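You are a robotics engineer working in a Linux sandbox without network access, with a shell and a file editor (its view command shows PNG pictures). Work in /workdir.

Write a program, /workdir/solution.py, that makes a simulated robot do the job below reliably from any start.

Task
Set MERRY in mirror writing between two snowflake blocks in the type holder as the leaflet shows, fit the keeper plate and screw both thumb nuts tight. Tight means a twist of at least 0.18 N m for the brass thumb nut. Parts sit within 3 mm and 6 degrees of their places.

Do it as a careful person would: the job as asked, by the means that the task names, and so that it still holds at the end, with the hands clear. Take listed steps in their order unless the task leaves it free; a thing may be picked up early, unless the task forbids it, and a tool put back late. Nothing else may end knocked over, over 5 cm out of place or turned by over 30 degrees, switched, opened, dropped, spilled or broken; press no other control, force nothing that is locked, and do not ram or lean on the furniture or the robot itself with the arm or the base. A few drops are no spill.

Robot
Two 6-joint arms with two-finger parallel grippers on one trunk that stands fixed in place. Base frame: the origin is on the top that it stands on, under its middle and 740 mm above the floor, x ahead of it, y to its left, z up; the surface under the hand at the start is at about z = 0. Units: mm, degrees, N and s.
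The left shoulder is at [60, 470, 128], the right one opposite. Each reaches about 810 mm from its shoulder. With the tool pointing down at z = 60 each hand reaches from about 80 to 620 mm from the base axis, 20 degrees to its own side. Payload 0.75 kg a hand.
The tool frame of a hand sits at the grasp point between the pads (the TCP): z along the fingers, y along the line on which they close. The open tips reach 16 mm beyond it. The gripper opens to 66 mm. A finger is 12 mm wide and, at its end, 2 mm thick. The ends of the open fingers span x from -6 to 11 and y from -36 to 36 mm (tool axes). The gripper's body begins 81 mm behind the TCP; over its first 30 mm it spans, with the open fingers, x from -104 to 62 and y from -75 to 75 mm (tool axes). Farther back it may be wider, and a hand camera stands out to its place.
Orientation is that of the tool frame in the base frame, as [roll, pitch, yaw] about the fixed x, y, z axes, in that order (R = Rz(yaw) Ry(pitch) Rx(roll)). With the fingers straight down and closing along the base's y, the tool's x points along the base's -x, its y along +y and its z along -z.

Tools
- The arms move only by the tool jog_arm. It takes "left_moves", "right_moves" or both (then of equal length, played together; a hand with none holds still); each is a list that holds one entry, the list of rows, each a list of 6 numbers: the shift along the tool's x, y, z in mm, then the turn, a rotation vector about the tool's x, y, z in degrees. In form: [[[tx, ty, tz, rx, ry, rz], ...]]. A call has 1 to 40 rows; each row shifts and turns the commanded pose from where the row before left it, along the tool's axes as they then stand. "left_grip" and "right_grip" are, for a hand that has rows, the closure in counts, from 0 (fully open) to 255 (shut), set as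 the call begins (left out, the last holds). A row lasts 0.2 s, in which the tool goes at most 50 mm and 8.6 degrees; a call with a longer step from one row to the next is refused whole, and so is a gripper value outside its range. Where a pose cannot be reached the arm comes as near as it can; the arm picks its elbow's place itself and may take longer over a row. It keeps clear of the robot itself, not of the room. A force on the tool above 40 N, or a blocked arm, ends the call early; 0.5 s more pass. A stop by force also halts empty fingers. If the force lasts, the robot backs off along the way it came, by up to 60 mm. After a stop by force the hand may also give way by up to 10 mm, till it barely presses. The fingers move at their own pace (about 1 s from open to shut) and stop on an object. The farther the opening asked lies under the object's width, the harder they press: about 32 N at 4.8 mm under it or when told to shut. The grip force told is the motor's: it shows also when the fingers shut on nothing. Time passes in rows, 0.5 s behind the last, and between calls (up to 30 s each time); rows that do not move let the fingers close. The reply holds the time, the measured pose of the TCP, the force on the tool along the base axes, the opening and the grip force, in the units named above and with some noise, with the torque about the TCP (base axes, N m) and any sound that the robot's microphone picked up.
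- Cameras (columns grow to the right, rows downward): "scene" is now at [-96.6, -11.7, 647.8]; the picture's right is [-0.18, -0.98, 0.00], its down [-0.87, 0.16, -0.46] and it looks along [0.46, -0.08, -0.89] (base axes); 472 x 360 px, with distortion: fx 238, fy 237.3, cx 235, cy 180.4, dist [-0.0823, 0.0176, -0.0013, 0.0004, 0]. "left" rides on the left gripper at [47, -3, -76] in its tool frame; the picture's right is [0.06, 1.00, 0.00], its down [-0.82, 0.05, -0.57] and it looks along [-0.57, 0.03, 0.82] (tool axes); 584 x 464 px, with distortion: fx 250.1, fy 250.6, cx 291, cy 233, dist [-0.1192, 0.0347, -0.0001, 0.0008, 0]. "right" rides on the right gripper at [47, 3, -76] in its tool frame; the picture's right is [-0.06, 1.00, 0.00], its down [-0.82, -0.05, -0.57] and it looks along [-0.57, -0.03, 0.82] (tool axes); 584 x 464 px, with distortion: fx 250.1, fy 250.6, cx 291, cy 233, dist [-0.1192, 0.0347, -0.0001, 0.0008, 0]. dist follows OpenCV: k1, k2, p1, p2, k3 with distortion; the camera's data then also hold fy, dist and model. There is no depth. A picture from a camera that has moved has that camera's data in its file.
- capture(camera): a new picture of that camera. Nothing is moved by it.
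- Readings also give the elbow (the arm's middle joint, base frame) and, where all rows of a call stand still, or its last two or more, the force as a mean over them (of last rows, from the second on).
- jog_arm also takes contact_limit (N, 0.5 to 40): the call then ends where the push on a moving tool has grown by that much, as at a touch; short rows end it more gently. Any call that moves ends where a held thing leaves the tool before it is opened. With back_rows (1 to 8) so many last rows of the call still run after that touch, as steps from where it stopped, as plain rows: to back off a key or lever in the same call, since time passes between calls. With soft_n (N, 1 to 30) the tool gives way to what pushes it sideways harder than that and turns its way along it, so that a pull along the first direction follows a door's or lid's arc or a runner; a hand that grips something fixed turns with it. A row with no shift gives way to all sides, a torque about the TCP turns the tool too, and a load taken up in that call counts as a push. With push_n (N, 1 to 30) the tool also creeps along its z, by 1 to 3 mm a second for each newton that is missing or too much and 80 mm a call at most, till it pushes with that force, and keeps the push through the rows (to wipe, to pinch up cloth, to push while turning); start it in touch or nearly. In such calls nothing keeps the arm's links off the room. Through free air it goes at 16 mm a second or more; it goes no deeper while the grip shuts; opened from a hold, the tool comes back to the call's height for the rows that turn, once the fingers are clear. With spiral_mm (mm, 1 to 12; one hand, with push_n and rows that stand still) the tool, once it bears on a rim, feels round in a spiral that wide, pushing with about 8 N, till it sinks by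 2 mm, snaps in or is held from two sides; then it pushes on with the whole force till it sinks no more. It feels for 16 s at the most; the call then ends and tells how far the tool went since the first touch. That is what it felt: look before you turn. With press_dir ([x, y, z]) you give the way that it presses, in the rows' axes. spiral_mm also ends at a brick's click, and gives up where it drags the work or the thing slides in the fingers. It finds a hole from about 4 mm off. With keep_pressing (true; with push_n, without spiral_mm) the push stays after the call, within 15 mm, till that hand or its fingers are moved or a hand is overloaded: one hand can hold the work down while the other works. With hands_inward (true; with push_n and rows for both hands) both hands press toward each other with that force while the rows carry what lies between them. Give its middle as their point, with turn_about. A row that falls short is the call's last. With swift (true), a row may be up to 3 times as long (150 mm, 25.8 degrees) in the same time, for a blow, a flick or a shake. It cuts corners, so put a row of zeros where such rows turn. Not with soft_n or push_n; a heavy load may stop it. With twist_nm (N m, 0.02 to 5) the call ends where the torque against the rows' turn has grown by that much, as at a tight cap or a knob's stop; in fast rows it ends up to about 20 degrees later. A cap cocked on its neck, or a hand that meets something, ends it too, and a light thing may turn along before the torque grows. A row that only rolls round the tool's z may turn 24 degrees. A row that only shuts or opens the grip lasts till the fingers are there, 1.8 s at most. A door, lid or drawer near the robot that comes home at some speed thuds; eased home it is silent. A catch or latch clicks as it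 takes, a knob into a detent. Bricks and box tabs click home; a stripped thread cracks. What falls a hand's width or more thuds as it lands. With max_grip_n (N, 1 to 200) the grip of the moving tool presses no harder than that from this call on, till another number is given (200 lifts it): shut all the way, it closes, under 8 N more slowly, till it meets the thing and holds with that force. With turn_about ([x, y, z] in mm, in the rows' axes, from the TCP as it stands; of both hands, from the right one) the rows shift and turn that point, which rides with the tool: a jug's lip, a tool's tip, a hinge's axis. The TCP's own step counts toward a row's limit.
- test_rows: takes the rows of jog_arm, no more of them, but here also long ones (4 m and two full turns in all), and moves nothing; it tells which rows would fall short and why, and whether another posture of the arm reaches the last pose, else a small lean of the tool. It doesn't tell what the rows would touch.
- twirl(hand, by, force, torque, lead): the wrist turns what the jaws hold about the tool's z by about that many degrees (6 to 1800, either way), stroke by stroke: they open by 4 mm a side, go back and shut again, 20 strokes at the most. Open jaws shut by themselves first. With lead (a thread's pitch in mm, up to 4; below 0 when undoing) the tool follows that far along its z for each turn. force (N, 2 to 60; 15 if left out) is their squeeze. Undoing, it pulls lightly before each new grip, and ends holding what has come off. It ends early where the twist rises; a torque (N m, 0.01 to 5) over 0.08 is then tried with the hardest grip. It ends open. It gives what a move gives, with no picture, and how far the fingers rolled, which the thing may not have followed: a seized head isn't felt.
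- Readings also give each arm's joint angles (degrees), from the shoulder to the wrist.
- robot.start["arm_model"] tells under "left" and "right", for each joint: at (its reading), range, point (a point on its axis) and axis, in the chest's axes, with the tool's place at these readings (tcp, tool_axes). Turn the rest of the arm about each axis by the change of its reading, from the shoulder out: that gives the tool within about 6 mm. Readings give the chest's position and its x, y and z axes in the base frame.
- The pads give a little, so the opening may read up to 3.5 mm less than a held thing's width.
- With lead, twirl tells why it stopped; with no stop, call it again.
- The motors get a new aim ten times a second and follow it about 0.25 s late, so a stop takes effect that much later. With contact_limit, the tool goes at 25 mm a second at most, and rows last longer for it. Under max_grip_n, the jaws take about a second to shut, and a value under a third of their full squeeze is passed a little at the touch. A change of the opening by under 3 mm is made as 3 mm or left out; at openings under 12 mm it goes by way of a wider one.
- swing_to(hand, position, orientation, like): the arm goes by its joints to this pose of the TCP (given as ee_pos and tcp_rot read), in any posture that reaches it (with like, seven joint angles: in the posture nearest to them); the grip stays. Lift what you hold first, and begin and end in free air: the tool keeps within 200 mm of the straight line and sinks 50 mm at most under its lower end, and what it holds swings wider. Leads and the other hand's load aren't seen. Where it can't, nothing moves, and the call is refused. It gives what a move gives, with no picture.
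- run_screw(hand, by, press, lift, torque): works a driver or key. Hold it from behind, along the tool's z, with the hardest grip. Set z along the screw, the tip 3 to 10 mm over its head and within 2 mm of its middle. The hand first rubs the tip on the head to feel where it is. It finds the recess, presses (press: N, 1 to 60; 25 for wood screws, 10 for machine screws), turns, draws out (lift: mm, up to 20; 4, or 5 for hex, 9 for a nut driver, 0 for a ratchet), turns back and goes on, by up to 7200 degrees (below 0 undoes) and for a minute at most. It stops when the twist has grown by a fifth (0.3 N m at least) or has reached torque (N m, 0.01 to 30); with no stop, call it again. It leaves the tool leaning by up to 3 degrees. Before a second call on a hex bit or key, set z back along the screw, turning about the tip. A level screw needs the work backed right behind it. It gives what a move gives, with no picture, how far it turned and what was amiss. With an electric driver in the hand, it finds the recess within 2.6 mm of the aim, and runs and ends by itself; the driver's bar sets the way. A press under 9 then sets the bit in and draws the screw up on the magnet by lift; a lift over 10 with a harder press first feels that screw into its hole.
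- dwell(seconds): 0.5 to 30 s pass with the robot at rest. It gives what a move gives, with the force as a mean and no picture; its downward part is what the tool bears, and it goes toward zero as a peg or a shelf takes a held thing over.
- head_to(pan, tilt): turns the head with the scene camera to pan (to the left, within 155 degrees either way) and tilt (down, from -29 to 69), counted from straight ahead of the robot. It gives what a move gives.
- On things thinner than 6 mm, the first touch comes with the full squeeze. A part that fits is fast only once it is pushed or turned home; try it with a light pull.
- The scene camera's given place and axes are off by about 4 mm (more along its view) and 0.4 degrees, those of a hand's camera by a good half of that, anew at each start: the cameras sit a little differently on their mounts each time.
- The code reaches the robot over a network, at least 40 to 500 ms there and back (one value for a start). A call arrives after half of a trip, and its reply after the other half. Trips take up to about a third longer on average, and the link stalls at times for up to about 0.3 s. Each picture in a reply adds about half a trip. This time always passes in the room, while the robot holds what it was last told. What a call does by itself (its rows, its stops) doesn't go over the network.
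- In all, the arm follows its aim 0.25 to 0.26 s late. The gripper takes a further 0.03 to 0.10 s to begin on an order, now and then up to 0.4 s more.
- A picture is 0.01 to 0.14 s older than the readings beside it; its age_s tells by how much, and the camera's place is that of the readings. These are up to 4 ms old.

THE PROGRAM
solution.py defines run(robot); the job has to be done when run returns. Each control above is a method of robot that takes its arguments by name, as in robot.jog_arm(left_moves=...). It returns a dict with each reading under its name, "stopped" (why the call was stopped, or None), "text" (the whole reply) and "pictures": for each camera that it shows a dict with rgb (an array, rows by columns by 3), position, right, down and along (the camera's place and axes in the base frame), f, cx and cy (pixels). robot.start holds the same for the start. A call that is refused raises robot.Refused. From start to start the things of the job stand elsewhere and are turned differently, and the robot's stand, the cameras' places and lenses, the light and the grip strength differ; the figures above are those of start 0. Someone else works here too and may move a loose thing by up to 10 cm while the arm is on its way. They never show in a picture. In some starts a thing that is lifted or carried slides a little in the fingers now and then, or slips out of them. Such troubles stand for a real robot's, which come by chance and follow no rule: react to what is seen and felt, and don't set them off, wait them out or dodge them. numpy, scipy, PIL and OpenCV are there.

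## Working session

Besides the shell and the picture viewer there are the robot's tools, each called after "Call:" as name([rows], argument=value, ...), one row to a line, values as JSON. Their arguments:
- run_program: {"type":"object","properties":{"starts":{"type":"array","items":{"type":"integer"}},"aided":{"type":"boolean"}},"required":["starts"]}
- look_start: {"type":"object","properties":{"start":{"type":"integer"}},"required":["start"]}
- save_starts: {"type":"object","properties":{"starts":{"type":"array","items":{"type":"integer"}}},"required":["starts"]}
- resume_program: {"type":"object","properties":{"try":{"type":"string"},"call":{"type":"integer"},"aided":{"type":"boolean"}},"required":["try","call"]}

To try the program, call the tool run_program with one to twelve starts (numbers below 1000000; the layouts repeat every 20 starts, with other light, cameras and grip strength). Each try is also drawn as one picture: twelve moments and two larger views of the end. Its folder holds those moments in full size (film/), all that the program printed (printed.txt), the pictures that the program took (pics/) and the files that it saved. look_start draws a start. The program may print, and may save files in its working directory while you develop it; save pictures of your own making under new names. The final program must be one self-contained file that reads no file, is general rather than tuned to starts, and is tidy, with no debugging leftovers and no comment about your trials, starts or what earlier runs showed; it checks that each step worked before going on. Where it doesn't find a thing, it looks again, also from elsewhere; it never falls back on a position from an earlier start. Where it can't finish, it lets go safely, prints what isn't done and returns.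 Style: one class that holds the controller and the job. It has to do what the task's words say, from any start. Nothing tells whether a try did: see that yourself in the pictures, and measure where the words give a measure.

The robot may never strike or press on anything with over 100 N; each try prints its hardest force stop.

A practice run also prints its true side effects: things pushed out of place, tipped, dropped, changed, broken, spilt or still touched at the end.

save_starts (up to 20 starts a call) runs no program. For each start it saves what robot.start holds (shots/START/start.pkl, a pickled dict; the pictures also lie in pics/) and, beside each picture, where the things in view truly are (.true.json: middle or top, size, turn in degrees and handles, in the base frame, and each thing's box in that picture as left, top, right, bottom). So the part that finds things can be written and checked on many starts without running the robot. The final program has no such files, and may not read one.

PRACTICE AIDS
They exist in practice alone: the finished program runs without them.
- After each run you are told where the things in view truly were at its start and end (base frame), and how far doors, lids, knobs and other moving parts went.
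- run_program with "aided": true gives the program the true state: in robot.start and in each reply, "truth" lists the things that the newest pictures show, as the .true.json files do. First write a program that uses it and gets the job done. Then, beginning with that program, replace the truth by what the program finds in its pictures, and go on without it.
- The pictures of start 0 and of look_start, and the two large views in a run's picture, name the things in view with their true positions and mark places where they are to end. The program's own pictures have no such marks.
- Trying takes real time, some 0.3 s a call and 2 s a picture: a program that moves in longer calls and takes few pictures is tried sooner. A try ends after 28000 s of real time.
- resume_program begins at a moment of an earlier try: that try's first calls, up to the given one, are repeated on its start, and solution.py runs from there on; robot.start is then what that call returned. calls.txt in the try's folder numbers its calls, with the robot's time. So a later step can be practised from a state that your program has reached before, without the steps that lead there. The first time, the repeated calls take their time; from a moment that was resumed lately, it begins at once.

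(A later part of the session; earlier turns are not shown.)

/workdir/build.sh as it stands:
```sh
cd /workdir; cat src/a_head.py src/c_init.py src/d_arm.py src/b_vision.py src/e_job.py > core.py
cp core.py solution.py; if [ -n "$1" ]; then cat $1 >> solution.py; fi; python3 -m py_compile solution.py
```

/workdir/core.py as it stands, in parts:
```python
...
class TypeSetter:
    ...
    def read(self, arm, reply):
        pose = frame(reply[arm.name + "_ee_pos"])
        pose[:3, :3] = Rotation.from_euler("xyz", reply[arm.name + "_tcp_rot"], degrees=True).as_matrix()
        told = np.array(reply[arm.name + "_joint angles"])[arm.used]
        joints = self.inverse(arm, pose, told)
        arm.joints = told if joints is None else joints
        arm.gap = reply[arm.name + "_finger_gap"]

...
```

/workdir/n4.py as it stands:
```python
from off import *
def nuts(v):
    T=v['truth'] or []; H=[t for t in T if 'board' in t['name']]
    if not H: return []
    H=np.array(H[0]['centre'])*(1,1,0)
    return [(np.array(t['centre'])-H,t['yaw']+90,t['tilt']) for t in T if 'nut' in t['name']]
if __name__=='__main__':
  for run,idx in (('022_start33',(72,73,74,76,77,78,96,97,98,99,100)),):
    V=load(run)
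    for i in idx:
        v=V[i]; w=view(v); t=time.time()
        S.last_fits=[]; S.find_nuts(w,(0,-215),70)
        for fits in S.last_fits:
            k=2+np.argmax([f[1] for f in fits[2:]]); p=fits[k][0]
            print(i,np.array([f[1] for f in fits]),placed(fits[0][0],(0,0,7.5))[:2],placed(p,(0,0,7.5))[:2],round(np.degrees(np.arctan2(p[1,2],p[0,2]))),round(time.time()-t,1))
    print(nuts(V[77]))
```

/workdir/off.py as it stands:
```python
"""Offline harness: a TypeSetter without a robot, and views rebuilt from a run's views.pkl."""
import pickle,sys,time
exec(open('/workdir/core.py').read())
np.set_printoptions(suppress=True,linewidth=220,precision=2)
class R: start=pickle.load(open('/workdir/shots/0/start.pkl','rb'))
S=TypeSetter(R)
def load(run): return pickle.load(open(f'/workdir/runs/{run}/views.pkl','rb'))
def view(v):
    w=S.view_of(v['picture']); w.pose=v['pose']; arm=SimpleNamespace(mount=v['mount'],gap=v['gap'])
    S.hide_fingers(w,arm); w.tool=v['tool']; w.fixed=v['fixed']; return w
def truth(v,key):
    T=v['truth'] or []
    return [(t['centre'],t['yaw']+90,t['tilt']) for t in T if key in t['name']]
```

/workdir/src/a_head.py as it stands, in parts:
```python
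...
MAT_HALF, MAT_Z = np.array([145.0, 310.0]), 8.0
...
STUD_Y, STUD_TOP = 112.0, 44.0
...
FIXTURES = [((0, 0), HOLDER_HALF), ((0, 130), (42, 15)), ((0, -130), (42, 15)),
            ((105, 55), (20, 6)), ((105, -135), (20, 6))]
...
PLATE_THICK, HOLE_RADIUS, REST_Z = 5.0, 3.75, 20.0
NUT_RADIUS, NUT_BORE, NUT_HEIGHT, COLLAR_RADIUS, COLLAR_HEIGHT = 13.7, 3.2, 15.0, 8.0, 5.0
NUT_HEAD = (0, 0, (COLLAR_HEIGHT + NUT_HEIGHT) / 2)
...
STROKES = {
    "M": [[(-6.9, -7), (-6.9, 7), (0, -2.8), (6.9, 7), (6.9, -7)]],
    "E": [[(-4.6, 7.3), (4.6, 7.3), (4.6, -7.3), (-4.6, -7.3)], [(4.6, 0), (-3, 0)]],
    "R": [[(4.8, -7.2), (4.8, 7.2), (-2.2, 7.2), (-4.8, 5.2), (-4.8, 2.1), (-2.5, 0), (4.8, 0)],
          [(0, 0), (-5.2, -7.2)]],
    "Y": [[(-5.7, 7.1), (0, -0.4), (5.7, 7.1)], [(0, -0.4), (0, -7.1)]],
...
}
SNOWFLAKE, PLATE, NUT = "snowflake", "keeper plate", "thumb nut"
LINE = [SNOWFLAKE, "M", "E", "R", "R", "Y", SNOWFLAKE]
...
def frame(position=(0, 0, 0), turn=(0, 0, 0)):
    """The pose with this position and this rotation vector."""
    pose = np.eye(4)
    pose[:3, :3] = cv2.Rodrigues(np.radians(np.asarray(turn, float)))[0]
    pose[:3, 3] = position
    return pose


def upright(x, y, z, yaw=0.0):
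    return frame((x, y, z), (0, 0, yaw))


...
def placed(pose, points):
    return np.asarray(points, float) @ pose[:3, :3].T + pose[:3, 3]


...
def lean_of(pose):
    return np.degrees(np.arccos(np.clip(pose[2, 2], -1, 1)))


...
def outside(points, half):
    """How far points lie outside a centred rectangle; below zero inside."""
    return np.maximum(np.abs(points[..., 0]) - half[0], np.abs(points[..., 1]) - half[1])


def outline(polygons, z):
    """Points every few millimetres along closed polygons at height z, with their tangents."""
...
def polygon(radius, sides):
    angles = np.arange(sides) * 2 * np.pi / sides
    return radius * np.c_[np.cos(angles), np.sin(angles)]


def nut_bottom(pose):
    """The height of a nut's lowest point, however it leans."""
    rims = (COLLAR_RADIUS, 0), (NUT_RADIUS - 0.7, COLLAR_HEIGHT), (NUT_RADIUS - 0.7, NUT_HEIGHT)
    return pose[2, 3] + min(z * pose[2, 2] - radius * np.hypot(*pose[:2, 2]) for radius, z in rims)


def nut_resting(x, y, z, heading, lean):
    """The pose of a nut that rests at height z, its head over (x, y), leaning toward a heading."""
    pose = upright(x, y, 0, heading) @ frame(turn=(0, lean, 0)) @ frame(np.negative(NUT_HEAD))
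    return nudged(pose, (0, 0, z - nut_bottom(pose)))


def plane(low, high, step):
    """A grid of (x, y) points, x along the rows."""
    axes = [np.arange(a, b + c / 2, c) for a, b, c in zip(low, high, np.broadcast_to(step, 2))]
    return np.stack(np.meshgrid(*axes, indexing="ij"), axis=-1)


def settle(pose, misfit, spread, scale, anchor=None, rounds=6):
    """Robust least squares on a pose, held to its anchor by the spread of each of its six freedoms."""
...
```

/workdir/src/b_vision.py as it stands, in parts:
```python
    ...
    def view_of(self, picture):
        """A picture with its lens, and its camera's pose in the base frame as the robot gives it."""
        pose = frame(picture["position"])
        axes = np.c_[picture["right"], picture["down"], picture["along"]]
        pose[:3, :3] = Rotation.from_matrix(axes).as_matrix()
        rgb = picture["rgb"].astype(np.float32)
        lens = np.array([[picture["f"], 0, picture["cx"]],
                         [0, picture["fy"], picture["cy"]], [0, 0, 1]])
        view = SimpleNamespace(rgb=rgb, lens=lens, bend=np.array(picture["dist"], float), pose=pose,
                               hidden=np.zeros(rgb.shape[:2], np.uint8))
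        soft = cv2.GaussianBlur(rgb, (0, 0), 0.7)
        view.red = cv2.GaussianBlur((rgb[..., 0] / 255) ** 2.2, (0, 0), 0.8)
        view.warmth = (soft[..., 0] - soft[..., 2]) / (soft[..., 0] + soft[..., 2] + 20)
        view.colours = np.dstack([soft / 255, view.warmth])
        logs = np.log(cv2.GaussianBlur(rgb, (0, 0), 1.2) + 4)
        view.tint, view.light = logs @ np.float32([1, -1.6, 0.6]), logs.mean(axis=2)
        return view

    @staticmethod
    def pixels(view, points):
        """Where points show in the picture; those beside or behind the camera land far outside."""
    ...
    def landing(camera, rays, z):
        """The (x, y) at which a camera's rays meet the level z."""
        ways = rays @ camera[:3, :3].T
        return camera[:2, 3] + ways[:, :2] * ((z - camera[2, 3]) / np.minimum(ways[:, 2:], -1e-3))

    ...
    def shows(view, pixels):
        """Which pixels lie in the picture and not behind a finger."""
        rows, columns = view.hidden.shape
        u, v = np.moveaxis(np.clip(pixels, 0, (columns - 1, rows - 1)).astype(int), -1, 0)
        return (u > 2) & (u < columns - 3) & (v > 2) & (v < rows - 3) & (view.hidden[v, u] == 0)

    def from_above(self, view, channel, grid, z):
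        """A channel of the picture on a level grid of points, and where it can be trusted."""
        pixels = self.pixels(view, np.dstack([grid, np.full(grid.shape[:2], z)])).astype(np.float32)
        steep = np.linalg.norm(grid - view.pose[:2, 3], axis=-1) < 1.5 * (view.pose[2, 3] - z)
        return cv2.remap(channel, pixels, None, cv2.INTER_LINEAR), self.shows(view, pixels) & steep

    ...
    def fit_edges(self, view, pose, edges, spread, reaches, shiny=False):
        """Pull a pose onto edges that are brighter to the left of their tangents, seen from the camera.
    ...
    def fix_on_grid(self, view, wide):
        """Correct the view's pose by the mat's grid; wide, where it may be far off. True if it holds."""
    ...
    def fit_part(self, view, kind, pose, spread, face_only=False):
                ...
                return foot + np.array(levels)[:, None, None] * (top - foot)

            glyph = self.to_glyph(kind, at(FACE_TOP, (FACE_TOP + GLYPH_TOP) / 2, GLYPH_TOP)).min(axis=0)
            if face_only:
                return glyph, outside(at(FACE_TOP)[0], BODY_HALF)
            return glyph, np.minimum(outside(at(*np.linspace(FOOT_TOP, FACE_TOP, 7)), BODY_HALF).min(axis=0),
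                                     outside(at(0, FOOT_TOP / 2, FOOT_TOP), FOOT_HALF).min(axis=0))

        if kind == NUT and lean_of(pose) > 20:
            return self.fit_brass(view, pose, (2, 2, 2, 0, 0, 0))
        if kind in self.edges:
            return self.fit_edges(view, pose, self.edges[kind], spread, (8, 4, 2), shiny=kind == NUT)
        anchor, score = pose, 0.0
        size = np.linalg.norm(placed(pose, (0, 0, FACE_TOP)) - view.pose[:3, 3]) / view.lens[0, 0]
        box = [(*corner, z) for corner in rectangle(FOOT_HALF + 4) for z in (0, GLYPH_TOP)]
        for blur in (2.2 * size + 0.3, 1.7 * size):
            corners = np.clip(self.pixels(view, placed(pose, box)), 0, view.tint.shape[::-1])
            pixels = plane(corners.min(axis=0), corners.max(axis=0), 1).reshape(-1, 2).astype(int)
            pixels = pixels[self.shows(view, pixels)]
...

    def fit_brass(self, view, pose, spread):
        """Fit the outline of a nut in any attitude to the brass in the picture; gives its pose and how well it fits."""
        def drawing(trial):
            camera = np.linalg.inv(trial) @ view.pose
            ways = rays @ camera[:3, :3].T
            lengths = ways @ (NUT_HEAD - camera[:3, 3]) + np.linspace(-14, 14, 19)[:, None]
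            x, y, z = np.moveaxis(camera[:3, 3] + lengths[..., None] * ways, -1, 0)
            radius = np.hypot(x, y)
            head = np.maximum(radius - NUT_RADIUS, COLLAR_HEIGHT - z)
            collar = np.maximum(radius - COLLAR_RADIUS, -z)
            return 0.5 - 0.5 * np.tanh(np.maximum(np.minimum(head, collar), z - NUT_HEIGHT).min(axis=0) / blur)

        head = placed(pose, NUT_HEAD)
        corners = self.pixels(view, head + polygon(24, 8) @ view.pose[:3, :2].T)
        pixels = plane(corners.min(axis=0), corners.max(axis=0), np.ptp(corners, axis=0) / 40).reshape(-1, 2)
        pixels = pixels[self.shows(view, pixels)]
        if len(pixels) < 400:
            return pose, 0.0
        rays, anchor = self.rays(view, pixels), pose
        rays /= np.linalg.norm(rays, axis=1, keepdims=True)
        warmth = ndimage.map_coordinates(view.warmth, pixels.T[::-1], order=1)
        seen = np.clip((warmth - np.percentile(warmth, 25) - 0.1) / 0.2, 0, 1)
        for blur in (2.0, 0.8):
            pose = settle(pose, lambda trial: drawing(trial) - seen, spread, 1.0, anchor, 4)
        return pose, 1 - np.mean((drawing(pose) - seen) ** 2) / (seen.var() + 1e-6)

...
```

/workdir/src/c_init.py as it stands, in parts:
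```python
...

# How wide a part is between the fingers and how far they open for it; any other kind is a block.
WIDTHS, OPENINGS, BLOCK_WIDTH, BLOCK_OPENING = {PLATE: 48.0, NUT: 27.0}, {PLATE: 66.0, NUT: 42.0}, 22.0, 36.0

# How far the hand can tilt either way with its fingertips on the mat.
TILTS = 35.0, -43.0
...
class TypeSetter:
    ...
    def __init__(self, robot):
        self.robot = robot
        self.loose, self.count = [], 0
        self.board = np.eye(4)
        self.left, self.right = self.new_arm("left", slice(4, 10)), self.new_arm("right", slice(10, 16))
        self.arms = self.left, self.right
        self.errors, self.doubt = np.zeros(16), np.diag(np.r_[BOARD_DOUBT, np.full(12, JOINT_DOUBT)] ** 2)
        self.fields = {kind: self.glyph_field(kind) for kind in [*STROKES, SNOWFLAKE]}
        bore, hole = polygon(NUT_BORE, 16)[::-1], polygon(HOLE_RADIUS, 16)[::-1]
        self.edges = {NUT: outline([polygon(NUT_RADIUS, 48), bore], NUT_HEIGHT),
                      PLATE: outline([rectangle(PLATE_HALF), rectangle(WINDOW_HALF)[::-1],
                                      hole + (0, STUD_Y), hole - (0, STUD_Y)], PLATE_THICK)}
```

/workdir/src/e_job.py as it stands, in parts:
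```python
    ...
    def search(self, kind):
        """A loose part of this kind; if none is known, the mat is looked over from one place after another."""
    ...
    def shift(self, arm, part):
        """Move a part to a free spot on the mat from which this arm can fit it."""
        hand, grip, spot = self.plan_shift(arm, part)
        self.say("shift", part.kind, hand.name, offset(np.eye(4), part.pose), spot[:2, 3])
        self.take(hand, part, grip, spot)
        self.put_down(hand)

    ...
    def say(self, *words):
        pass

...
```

View /workdir/tmp/a.png

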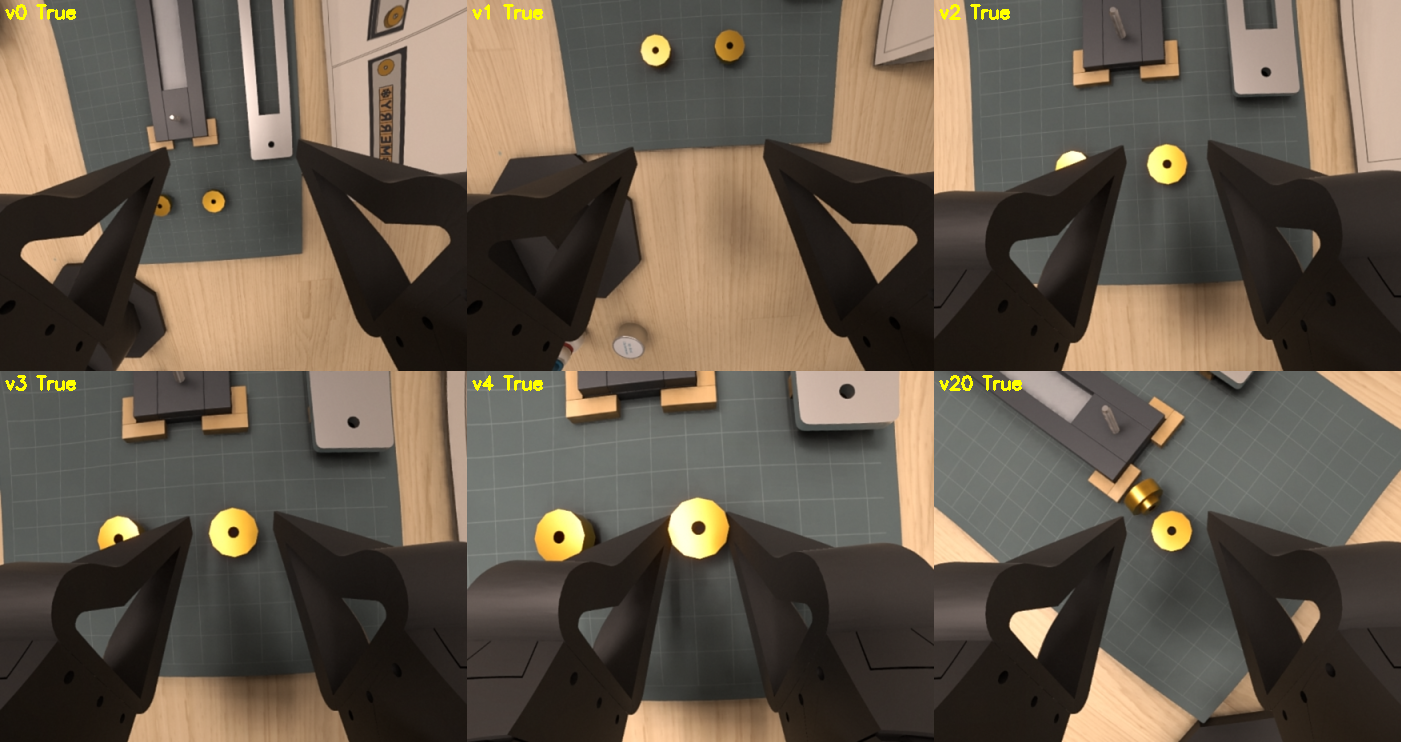

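```bash
cd /workdir && sed -n '/def find_nuts/,/def find_plates/p' tmp/src_bak2/b_vision.py; cat sl.py; python3 sl.py 022 | tail -40
```

```text
    def find_nuts(self, view, middle, reach, z=MAT_Z):
        """The nuts that stand at height z within reach of a point."""
        grid = plane(np.subtract(middle, reach + 16), np.add(middle, reach + 16), 1.0)
        colours, trusted = self.from_above(view, view.colours, grid, z + NUT_HEIGHT)
        slopes = np.stack(np.gradient(cv2.GaussianBlur(colours, (0, 0), 0.6), axis=(0, 1)), axis=-1)
        match = np.zeros(trusted.shape)
        for x, y in polygon(1, 24):
            across, along = (np.linalg.norm(slopes @ np.float32(way), axis=-1) for way in ((x, y), (y, -x)))
            edge = np.clip((across - 1.5 * along) / 0.03, 0, 1) * trusted
            match += ndimage.shift(edge, (-NUT_RADIUS * x, -NUT_RADIUS * y), order=1) / 24
        nuts = []
        while match.max() > 0.45:
            spot = grid[np.unravel_index(match.argmax(), match.shape)]
            pose, score = self.fit_edges(view, upright(*spot, z), self.edges[NUT], (2, 2, 0, 0, 0, 0), (3, 2), True)
            match[np.linalg.norm(grid - spot, axis=-1) < (22 if score > 0.6 else 3)] = 0
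            if score > 0.6:
                nuts.append(SimpleNamespace(kind=NUT, pose=pose, score=score))
        return nuts

    def find_plates(self, view, middle, reach):
import sys,glob,re,numpy as np
for d in sorted(sum([glob.glob(f'runs/{r}_start*') for r in sys.argv[1:]],[])):
    kind=None;first=False;ev=[];n=0
    for l in open(d+'/out.txt'):
        m=re.search(r'\] grip (\S+)',l)
        if m: kind=m.group(1); first=True; n+=1; k=0; continue
        m=re.search(r'v(\d+)\]\s+face (\S+) (\S+) (\S+) (\d) \[(.*)\]',l)
        if m:
            o=np.array(m.group(6).split(),float); k+=1
            if not first and (np.abs(o[:3]).max()>1.8 or np.abs(o[3:]).max()>3): ev.append(f"#{n} {kind} k{k} v{m.group(1)} {o.tolist()}")
            first=False
        if 'left the tool' in l and '!!' in l: ev.append(f'#{n} {kind} DROP')
    print(d[5:],n,ev)
022_start23 13 ['#4 R k2 v27 [0.2, -0.1, -2.0, -0.0, -0.0, 0.4]', '#5 R k2 v38 [0.4, -0.4, -3.1, -0.1, 0.0, 0.6]', '#6 Y k2 v45 [0.3, -0.4, -2.8, -0.1, 0.0, 0.6]', '#11 thumb DROP']
022_start26 14 []
022_start27 12 ['#10 thumb DROP']
022_start28 11 ['#11 thumb k2 v100 [-0.1, 1.1, -1.9, -1.2, -0.2, 0.0]']
022_start29 11 []
022_start30 0 []
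022_start31 13 []
022_start32 12 ['#9 thumb DROP']
022_start33 10 ['#3 E k2 v24 [0.6, -1.4, -5.2, -0.1, -0.0, 0.5]', '#5 R k2 v42 [0.2, -0.2, -2.5, -0.1, -0.0, 0.6]', '#9 thumb DROP']
022_start34 11 []
022_start35 12 []
022_start36 12 []
```

```bash
cd /workdir && for s in 23 27 32 33; do echo == $s; grep -n -B4 -A7 'left the tool' runs/022_start$s/out.txt | grep -v -e twist -e stroke | cut -c1-220 | head -14; done; python3 - <<'E'
import pickle,re,numpy as np
np.set_printoptions(suppress=True,precision=0,linewidth=200)
for s in (23,27,32,33):
    c=int(re.search(r'\[(\d+) v\d+\] !!.*left the tool',open(f'runs/022_start{s}/out.txt').read()).group(1))
    J,_=pickle.load(open(f'runs/022_start{s}/jogs.pkl','rb'))
    print(s,c)
    for j in J:
        if c-5<=j['call']<=c: print('  ',j['call'],j['arm'],j['who'],j['c0'][:3,3],j['c1'][:3,3],j['n'],j['load'])
E
```

```text
== 23
144-[369 v89]    face 27.20 True 0.90 0 [-0.   0.2  0.3  0.3  0.2 -0. ]
145-[373 v90]    face 26.90 True 0.82 0 [ 0.3 -0.4 -1.6  0.6 -0.4 -0. ]
146-[387 v93] grip thumb nut 26.70 True 0.80 [-0.2  0.5  2.6  0.1 -0.   0.4]
147-[387 v93]    face 26.70 True 0.82 0 [-0.2  0.3 -0.3  0.4  0.7 -0. ]
148:[388 v93] !! jog_arm ['stopped in row 4 (left hand): the held thing left the tool; the commanded pose is now the measured one']
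149:[388 v93] TROUBLE stopped in row 4 (left hand): the held thing left the tool; the commanded pose is now the measured one
150-[393 v94]   nut True 0.26 [ -0.7 111.7  25.7] tool [  0.9 111.4  67. ]
151-[407 v100] shift thumb nut right [-94.2 -46.    8.    0.    0.    0. ] [-90. -30.]
152-[416 v103] grip thumb nut 25.20 True 0.85 [-0.1  0.1  0.6  0.   0.1 -0.2]
153-[416 v103]    face 25.20 True 0.85 0 [-0.1 -0.4 -0.4 -0.5  0.6  0. ]
154-[420 v104]    face 25.20 True 0.81 0 [ 0.1  0.  -0.7  0.7  0.2 -0. ]
155-[434 v107] grip thumb nut 25.20 True 0.85 [-0.1  0.6 -5.1 -0.2  0.3 -0.2]
156-[434 v107]    face 25.20 True 0.87 0 [-0.2  0.2 -0.2  0.4  0.6 -0. ]
== 27
145-[344 v86]   nut True 0.21 [  0.4 113.7  32.1] tool [  0.6 112.1  66.6]
146-[344 v86] shift thumb nut right [ -40.  -214.9    8.     0.     0.     0. ] [-80. -30.]
147-[355 v89] grip thumb nut 26.90 True 0.86 [-0.3 -0.   0.7 -0.  -0.1  0.4]
148-[355 v89]    face 26.90 True 0.87 0 [-0.1  0.5  0.4  1.1  0.5 -0. ]
149:[357 v89] !! jog_arm ['stopped in row 8 (right hand): the held thing left the tool; the commanded pose is now the measured one']
150:[357 v89] TROUBLE stopped in row 8 (right hand): the held thing left the tool; the commanded pose is now the measured one
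151-[363 v90]   nut True 0.24 [  0.2 114.4  27.6] tool [ -0.  111.2  65.4]
152-[377 v96] shift thumb nut right [-74.9 -87.9   8.    0.    0.    0. ] [-80. -30.]
153-[386 v99] grip thumb nut 25.00 True 0.81 [-0.4 -0.9  2.   0.1 -0.3 -0. ]
154-[386 v99]    face 25.00 True 0.81 0 [-0.1  0.1  0.1  0.2  0.5 -0. ]
155-[390 v100]    face 25.00 True 0.82 0 [ 0.2 -0.4 -1.4  0.4 -0.7 -0. ]
156-[404 v103] grip thumb nut 25.00 True 0.76 [ 0.1 -1.1  2.4 -0.7  0.   0.2]
157-[404 v103]    face 25.00 True 0.78 0 [-0.1  0.4 -0.4  0.8  0.3  0. ]
== 32
114-[267 v65] plate 0.92 [-0.6 -0.4  0.3 -0.   0.8  0.3]
115-[271 v66]   nut True 0.19 [  -0.4 -114.    33. ] tool [   0.2 -111.7   67.2]
116-[283 v70] grip thumb nut 26.90 True 0.88 [-0.1  0.8  1.9  0.1 -0.3  0.4]
117-[283 v70]    face 26.90 True 0.88 0 [-0.2 -0.1 -0.1 -0.1  0.8  0. ]
118:[284 v70] !! jog_arm ['stopped in row 4 (right hand): the held thing left the tool; the commanded pose is now the measured one']
119:[284 v70] TROUBLE stopped in row 4 (right hand): the held thing left the tool; the commanded pose is now the measured one
120-[289 v71]   nut True 0.23 [  -1.9 -113.3   34. ] tool [  -0.  -112.5   64.5]
121-[299 v74] grip thumb nut 26.90 True 0.80 [ 0.   0.3  0.6  0.   0.1 -0.2]
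122-[299 v74]    face 26.90 True 0.80 0 [-0.1 -0.  -0.1  0.1  0.1  0. ]
123-[302 v75]    face 26.90 True 0.78 0 [-0.1  0.3 -0.2  0.6 -0.3 -0. ]
124-[304 v76]    face 26.90 True 0.79 0 [ 0.1  0.1  0.1  0.3 -0.2 -0. ]
125-[304 v76]   holes [[-1.5, -0.4, 4.6]] False 0
126-[306 v77]    face 26.90 True 0.78 0 [ 0.1  0.1  0.1  0.2 -0.1 -0. ]
== 33
112-[272 v71]   nut True 0.23 [  -0.3 -111.1   28.8] tool [  -2.  -113.    68.9]
113-[275 v71] LOOK 72 [-2.   4.3 -1.6  0.5 -0.6 -0.2] (array([12, 11]), array([1538.3, 1186.9])) 1 [250.2 -60.    0.4] (np.int64(80), (0.9939759036144579), (0.3673979921699242))
114-[284 v75] grip thumb nut 26.90 True 0.88 [-0.1  0.3  2.5 -0.3 -0.   0.2]
115-[284 v75]    face 26.90 True 0.90 0 [-0.1  0.3  0.3  0.5  0.3 -0. ]
116:[286 v75] !! jog_arm ['stopped in row 6 (right hand): the held thing left the tool; the commanded pose is now the measured one']
117:[286 v75] TROUBLE stopped in row 6 (right hand): the held thing left the tool; the commanded pose is now the measured one
118-[291 v76]   nut True 0.20 [  -0.6 -113.1   22.9] tool [   2.2 -110.5   65.3]
119-[301 v79] grip thumb nut 26.90 True 0.87 [-0.1  0.   1.7 -0.1 -0.  -0. ]
120-[301 v79]    face 26.90 True 0.88 0 [-0.2 -0.1 -0.  -0.3  0.6  0. ]
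121-[304 v80]    face 26.90 True 0.83 0 [-0.  -0.2 -1.   0.5 -0.6 -0. ]
122-[306 v81]    face 26.90 True 0.84 0 [ 0.   0.1  0.   0.2 -0.  -0. ]
123-[306 v81]   holes [[-1.6, -0.5, 6.1]] False 0
124-[308 v82]    face 26.90 True 0.85 0 [-0.   0.3  0.3  0.4  0.3 -0. ]
23 388
   383 left move [154. -99.  40.] [ 156. -100.   28.] 2 None
   384 left nudge [ 156. -100.   28.] [157. -99.  23.] 1 None
   385 left set_gap [157. -99.  23.] [157. -99.  23.] 0 None
   387 left move [ 156. -101.   26.] [ 156. -102.   81.] 3 thumb nut
   388 left set_gap [ 155. -103.   95.] [ 155. -103.   95.] 0 None
27 357
   352 right nudge [ 211. -281.   30.] [ 212. -280.   26.] 1 None
   353 right set_gap [ 212. -280.   26.] [ 212. -280.   26.] 0 None
   355 right move [ 211. -281.   25.] [ 215. -277.   88.] 3 thumb nut
   356 right move [ 215. -277.   88.] [173. -92.  81.] 8 thumb nut
   357 right set_gap [175. -99.  84.] [175. -99.  84.] 0 None
32 284
   279 right move [ 273. -272.   48.] [ 275. -271.   30.] 2 None
   280 right nudge [ 275. -271.   30.] [ 275. -271.   27.] 1 None
   281 right set_gap [ 275. -271.   27.] [ 275. -271.   27.] 0 None
   283 right move [ 275. -272.   25.] [ 279. -268.   91.] 3 thumb nut
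   284 right set_gap [ 278. -269.   86.] [ 278. -269.   86.] 0 None
33 286
   281 right nudge [ 275. -272.   30.] [ 277. -272.   26.] 1 None
   282 right set_gap [ 277. -272.   26.] [ 277. -272.   26.] 0 None
   284 right move [ 275. -272.   25.] [ 278. -268.   91.] 3 thumb nut
   285 right move [ 279. -271.   90.] [ 247. -166.   81.] 5 thumb nut
   286 right set_gap [ 246. -169.   87.] [ 246. -169.   87.] 0 None
```

```bash
cd /workdir && cat > tmp/q.py <<'E'
import sys,glob; sys.path.insert(0,'/workdir')
from n4 import *
import re
# contact sheet: raw crop and candidate brass map
def brass(w):
    soft=cv2.GaussianBlur(w.rgb,(0,0),0.7)
    logs=np.log(soft+6)
    return logs@np.float32([-1,1.6,-0.6])
rows=[]
for d in sorted(glob.glob('runs/022_start*')):
    if d.endswith('30'): continue
    V=load(d[5:])
    L=[l for l in open(d+'/out.txt')]
    i1=[int(re.search(r'v(\d+)',l).group(1)) for l in L if 'grip thumb' in l]
    i2=[int(re.search(r'v(\d+)',l).group(1)) for l in L if 'holes' in l]
    ims=[]
    for i in (i1[0]-2,i1[-1]-2,i2[-1],len(V)-1):
        w=view(V[i]); b=brass(w)
        S.fix_on_grid(w,False)
        lev=np.median(b[w.mat>0]); lw=np.median(w.warmth[w.mat>0])
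        c=(slice(90,250),slice(200,380))
        m=np.clip((b-lev)*400+100,0,255).astype(np.uint8)
        ims+= [w.rgb[c][...,::-1].astype(np.uint8),cv2.applyColorMap(m[c],cv2.COLORMAP_JET)]
    rows.append(np.hstack(ims))
cv2.imwrite('tmp/a.png',np.vstack(rows[:6])); cv2.imwrite('tmp/b.png',np.vstack(rows[6:]))
E
python3 tmp/q.py
```

```text
(no output)
```

View /workdir/tmp/a.png

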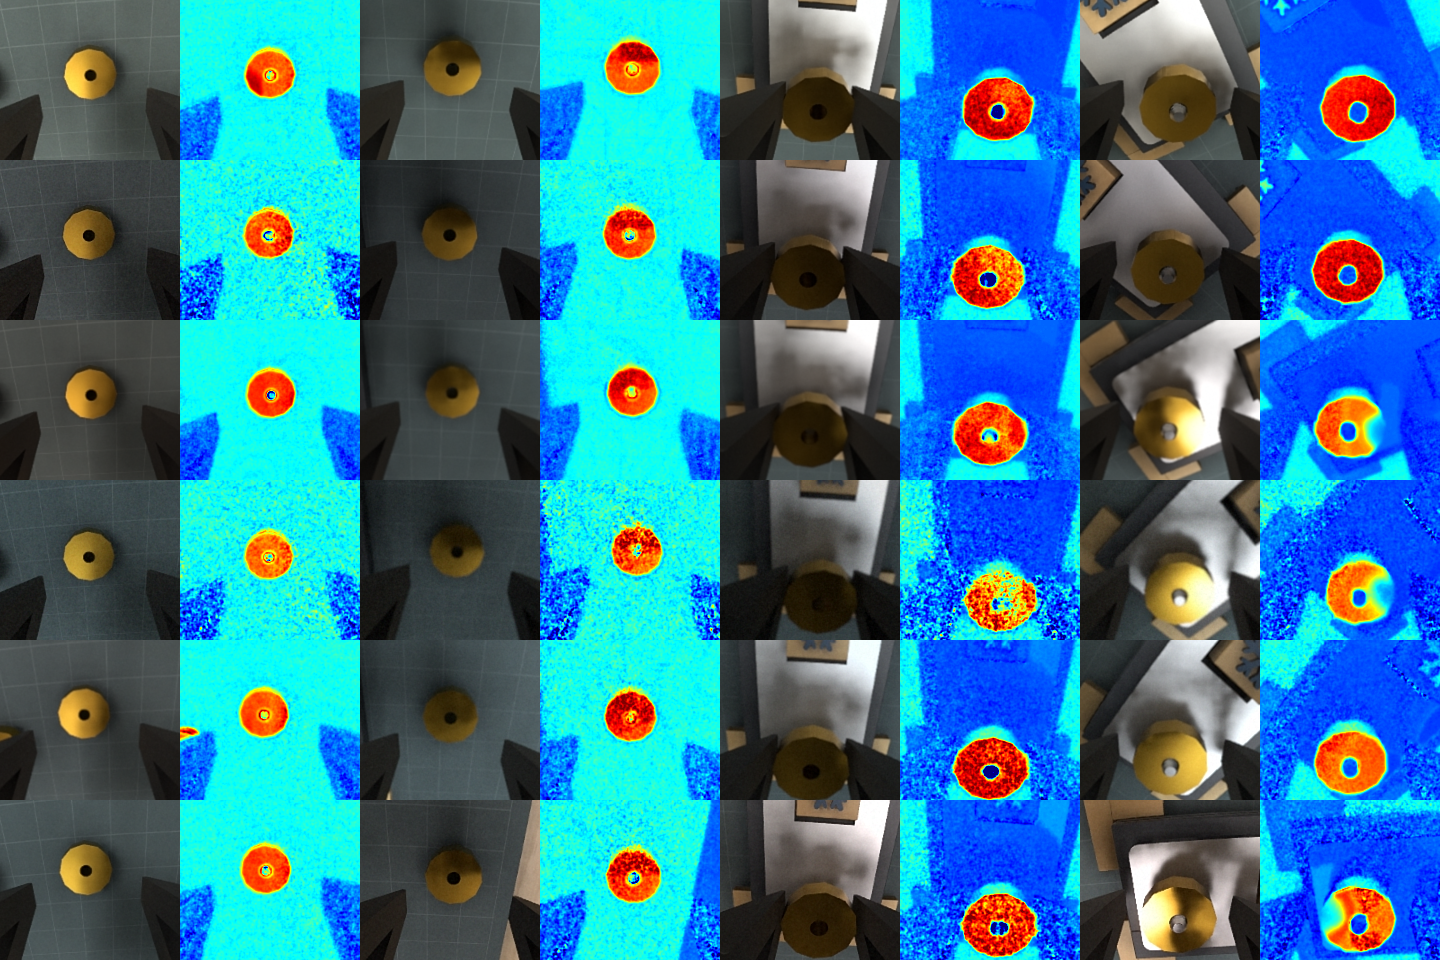

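View /workdir/tmp/b.png

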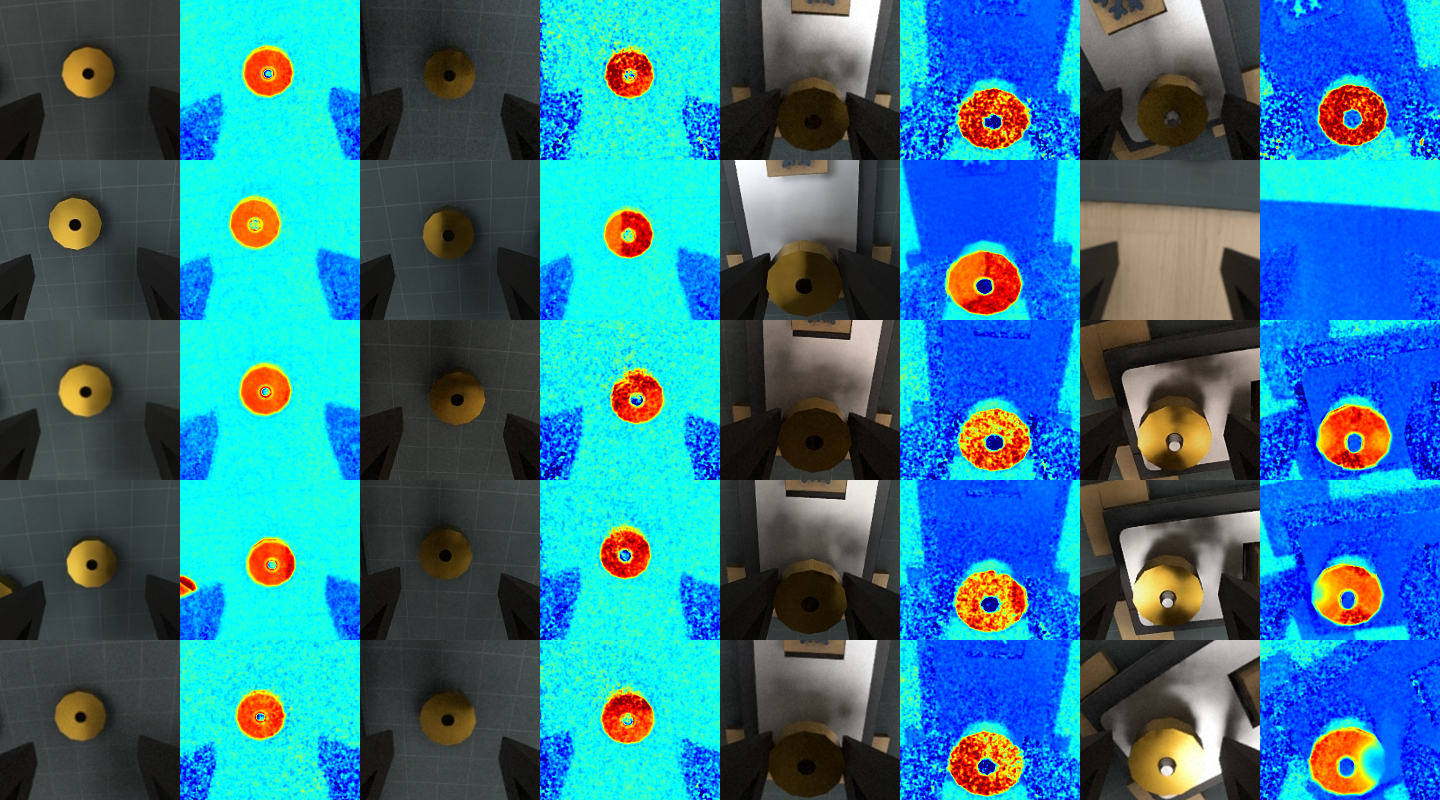

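```bash
cd /workdir && cp -r src tmp/src_bak3 && python3 - <<'E'
import re
def sub(path, old, new, count=1):
    s=open(path).read()
    assert s.count(old)>=1, (path, old)
    open(path,'w').write(s.replace(old,new,count))
def between(path, start, end, new):
    s=open(path).read()
    a=s.index(start); b=s.index(end,a)
    open(path,'w').write(s[:a]+new+s[b:])
H,V,J,I='src/a_head.py','src/b_vision.py','src/e_job.py','src/c_init.py'

sub(H,'SNOWFLAKE, PLATE, NUT = "snowflake", "keeper plate", "thumb nut"','SNOWFLAKE, PLATE, NUT, FALLEN_NUT = "snowflake", "keeper plate", "thumb nut", "fallen thumb nut"')
between(H,'def nut_resting','def plane','''def nut_pose(head, heading, lean):
    """The pose of a nut with the middle of its head at a point, leaning toward a heading."""
    return upright(*head, heading) @ frame(turn=(0, lean, 0)) @ frame(np.negative(NUT_HEAD))


''')
between(H,'# How wide a part is between','# How far the hand can tilt','''# The least and the greatest gap of the fingers on a part, and how far they open for it.
GAPS = dict.fromkeys([*STROKES, SNOWFLAKE], (17.5, 24.0, 36.0))
GAPS.update({PLATE: (43.5, 50.0, 66.0), NUT: (22.5, 29.0, 42.0), FALLEN_NUT: (8.0, 32.0, 42.0)})

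''')

sub(V,'''        view.tint, view.light = logs @ np.float32([1, -1.6, 0.6]), logs.mean(axis=2)
''','''        view.tint, view.light = logs @ np.float32([1, -1.6, 0.6]), logs.mean(axis=2)
        yellow = 0.35 * view.warmth - view.tint
        view.brass = np.clip((yellow - np.percentile(yellow, 70) - 0.08) / 0.2, 0, 1).astype(np.float32)
''')
sub(V,'''        if kind == NUT and lean_of(pose) > 20:
            return self.fit_brass(view, pose, (2, 2, 2, 0, 0, 0))
''','''        if kind == FALLEN_NUT:
            return pose, self.fit_brass([view], pose, (0.1, 0.1, 0.1, 0, 0, 0), (0.8,))[1]
''')
between(V,'    def fit_brass','    def find_plates','''    def fit_brass(self, views, pose, spread, blurs):
        """Fit a nut's outline, in any attitude, to the brass in some pictures; gives its pose and how well it fits."""
        def distances(trial):
            x, y, z = np.moveaxis(placed(np.linalg.inv(trial), samples), -1, 0)
            radius = np.hypot(x, y)
            head = np.maximum(radius - NUT_RADIUS, COLLAR_HEIGHT - z)
            collar = np.maximum(radius - COLLAR_RADIUS, -z)
            return np.maximum(np.minimum(head, collar), z - NUT_HEIGHT).min(axis=0)

        def drawing(trial):
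            return 0.5 - 0.5 * np.tanh(distances(trial) / blur)

        anchor, patch = pose, plane((-24, -24), (24, 24), 1.5).reshape(-1, 2)
        for blur in blurs:
            samples, seen = [], []
            for view in views:
                points = placed(pose, NUT_HEAD) + patch @ view.pose[:3, :2].T
                points = points[self.shows(view, self.pixels(view, points))]
                ways = points - view.pose[:3, 3]
                ways /= np.linalg.norm(ways, axis=1, keepdims=True)
                samples.append(points + np.arange(-20, 20.1, 1.25)[:, None, None] * ways)
                seen.append(ndimage.map_coordinates(view.brass, self.pixels(view, points).T[::-1], order=1))
            samples, seen = np.hstack(samples), np.hstack(seen)
            pose = settle(pose, lambda trial: drawing(trial) - seen, spread, 1.0, anchor)
        drawn, near = drawing(pose), distances(pose) < 5
        return pose, 1 - np.sum((drawn - seen)[near] ** 2) / max(drawn.sum(), 50)

    def find_nuts(self, view, middle, reach):
        """The nuts that stand on the mat within reach of a point; any other brass off the studs is a fallen nut."""
        level = MAT_Z + NUT_HEIGHT
        grid = plane(np.subtract(middle, reach + 16), np.add(middle, reach + 16), 1.0)
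        colours, trusted = self.from_above(view, view.colours, grid, level)
        brass = ndimage.gaussian_filter(self.from_above(view, view.brass, grid, level)[0] * trusted, 7)
        slopes = np.stack(np.gradient(cv2.GaussianBlur(colours, (0, 0), 0.6), axis=(0, 1)), axis=-1)
        rings, nuts = np.zeros(trusted.shape), []
        for x, y in polygon(1, 24):
            across, along = (np.linalg.norm(slopes @ np.float32(way), axis=-1) for way in ((x, y), (y, -x)))
            edge = np.clip((across - 1.5 * along) / 0.03, 0, 1) * trusted
            rings += ndimage.shift(edge, (-NUT_RADIUS * x, -NUT_RADIUS * y), order=1) / 24
        for corner, half in FIXTURES:
            rings[outside(grid - corner, half) < 10] = 0
        while rings.max() > 0.45:
            spot = grid[np.unravel_index(rings.argmax(), rings.shape)]
            (pose, score), (_, on_its_head) = (
                self.fit_edges(view, upright(*spot, MAT_Z), edges, (2, 2, 0, 0, 0, 0), (4, 3, 2), shiny=True)
                for edges in (self.edges[NUT], self.head_down))
            self.say("ring", spot, score, on_its_head)
            rings[np.linalg.norm(grid - spot, axis=-1) < (22 if score > 0.6 else 3)] = 0
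            if score > max(0.6, on_its_head - 0.05):
                nuts.append(SimpleNamespace(kind=NUT, pose=pose))
                brass[np.linalg.norm(grid - spot, axis=-1) < 20] = 0
        whole = ndimage.distance_transform_edt(trusted) > 16
        peaks = (brass == ndimage.maximum_filter(brass, 15)) & (brass > 0.3) & whole
        for spot in grid[peaks]:
            ray = (np.r_[spot, level] - view.pose[:3, 3]) @ view.pose[:3, :3]
            on_stud = np.linalg.norm(np.abs(self.landing(view.pose, ray[None], 38)) - (0, STUD_Y)) < 9
            if not on_stud and all(np.linalg.norm(spot - nut.pose[:2, 3]) > 22 for nut in nuts):
                nuts.append(SimpleNamespace(kind=FALLEN_NUT, pose=upright(*spot, MAT_Z)))
        return nuts

    def fit_fallen_nut(self, views, pose):
        """The pose of a nut in any attitude from pictures of several sides, and how well it fits."""
        head = placed(self.fit_brass(views, pose, (20, 20, 20, 0, 0, 0), (6, 4, 2))[0], NUT_HEAD)
        attitudes = [(0, 0), (0, 180)] + [(heading, lean) for heading in range(0, 360, 60) for lean in (60, 120)]
        fits = [self.fit_brass(views, nut_pose(head, *attitude), (5, 5, 5, 40, 40, 0), (2, 0.8))
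                for attitude in attitudes]
        self.last_fits = fits
        return max(fits, key=lambda fit: fit[1] - 0.005 * abs(nut_bottom(fit[0]) - MAT_Z))

''')
sub(I,'''hole - (0, STUD_Y)], PLATE_THICK)}
''','''hole - (0, STUD_Y)], PLATE_THICK)}
        rim, mouth = outline([polygon(NUT_RADIUS, 48)], NUT_HEIGHT - COLLAR_HEIGHT), outline([bore], NUT_HEIGHT)
        self.head_down = np.concatenate([rim, mouth], axis=1)

''')
E
cat -A src/c_init.py | tail -4 | cut -c1-80; grep -n "OPENINGS\|WIDTHS\|BLOCK_OPENING\|BLOCK_WIDTH" src/*.py
```

```text
        bore, hole = polygon(NUT_BORE, 16)[::-1], polygon(HOLE_RADIUS, 16)[::-1]
        self.edges = {NUT: outline([polygon(NUT_RADIUS, 48), bore], NUT_HEIGHT),
                      PLATE: outline([rectangle(PLATE_HALF), rectangle(WINDOW_HA
                                      hole + (0, STUD_Y), hole - (0, STUD_Y)], P
src/c_init.py:19:WIDTHS, OPENINGS, BLOCK_WIDTH, BLOCK_OPENING = {PLATE: 48.0, NUT: 27.0}, {PLATE: 66.0, NUT: 42.0}, 22.0, 36.0
src/e_job.py:111:        gap = OPENINGS.get(part.kind, BLOCK_OPENING)
src/e_job.py:146:        self.set_gap(arm, OPENINGS.get(part.kind, BLOCK_OPENING))
src/e_job.py:158:        spread = (2, 2, 1 if part.kind in WIDTHS else 0, 0, 0, 3)
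src/e_job.py:169:        return -4.5 < arm.gap - WIDTHS.get(kind, BLOCK_WIDTH) < 2
src/e_job.py:198:        self.set_gap(arm, OPENINGS.get(arm.load.kind, BLOCK_OPENING))
src/e_job.py:270:                self.set_gap(arm, np.clip(arm.gap + 14, BLOCK_OPENING, FULL_GAP))
src/e_job.py:443:            self.set_gap(arm, OPENINGS[NUT])
src/e_job.py:453:        self.set_gap(arm, OPENINGS[NUT])Traceback (most recent call last):
  File "<stdin>", line 19, in <module>
  File "<stdin>", line 8, in between
ValueError: substring not found
```

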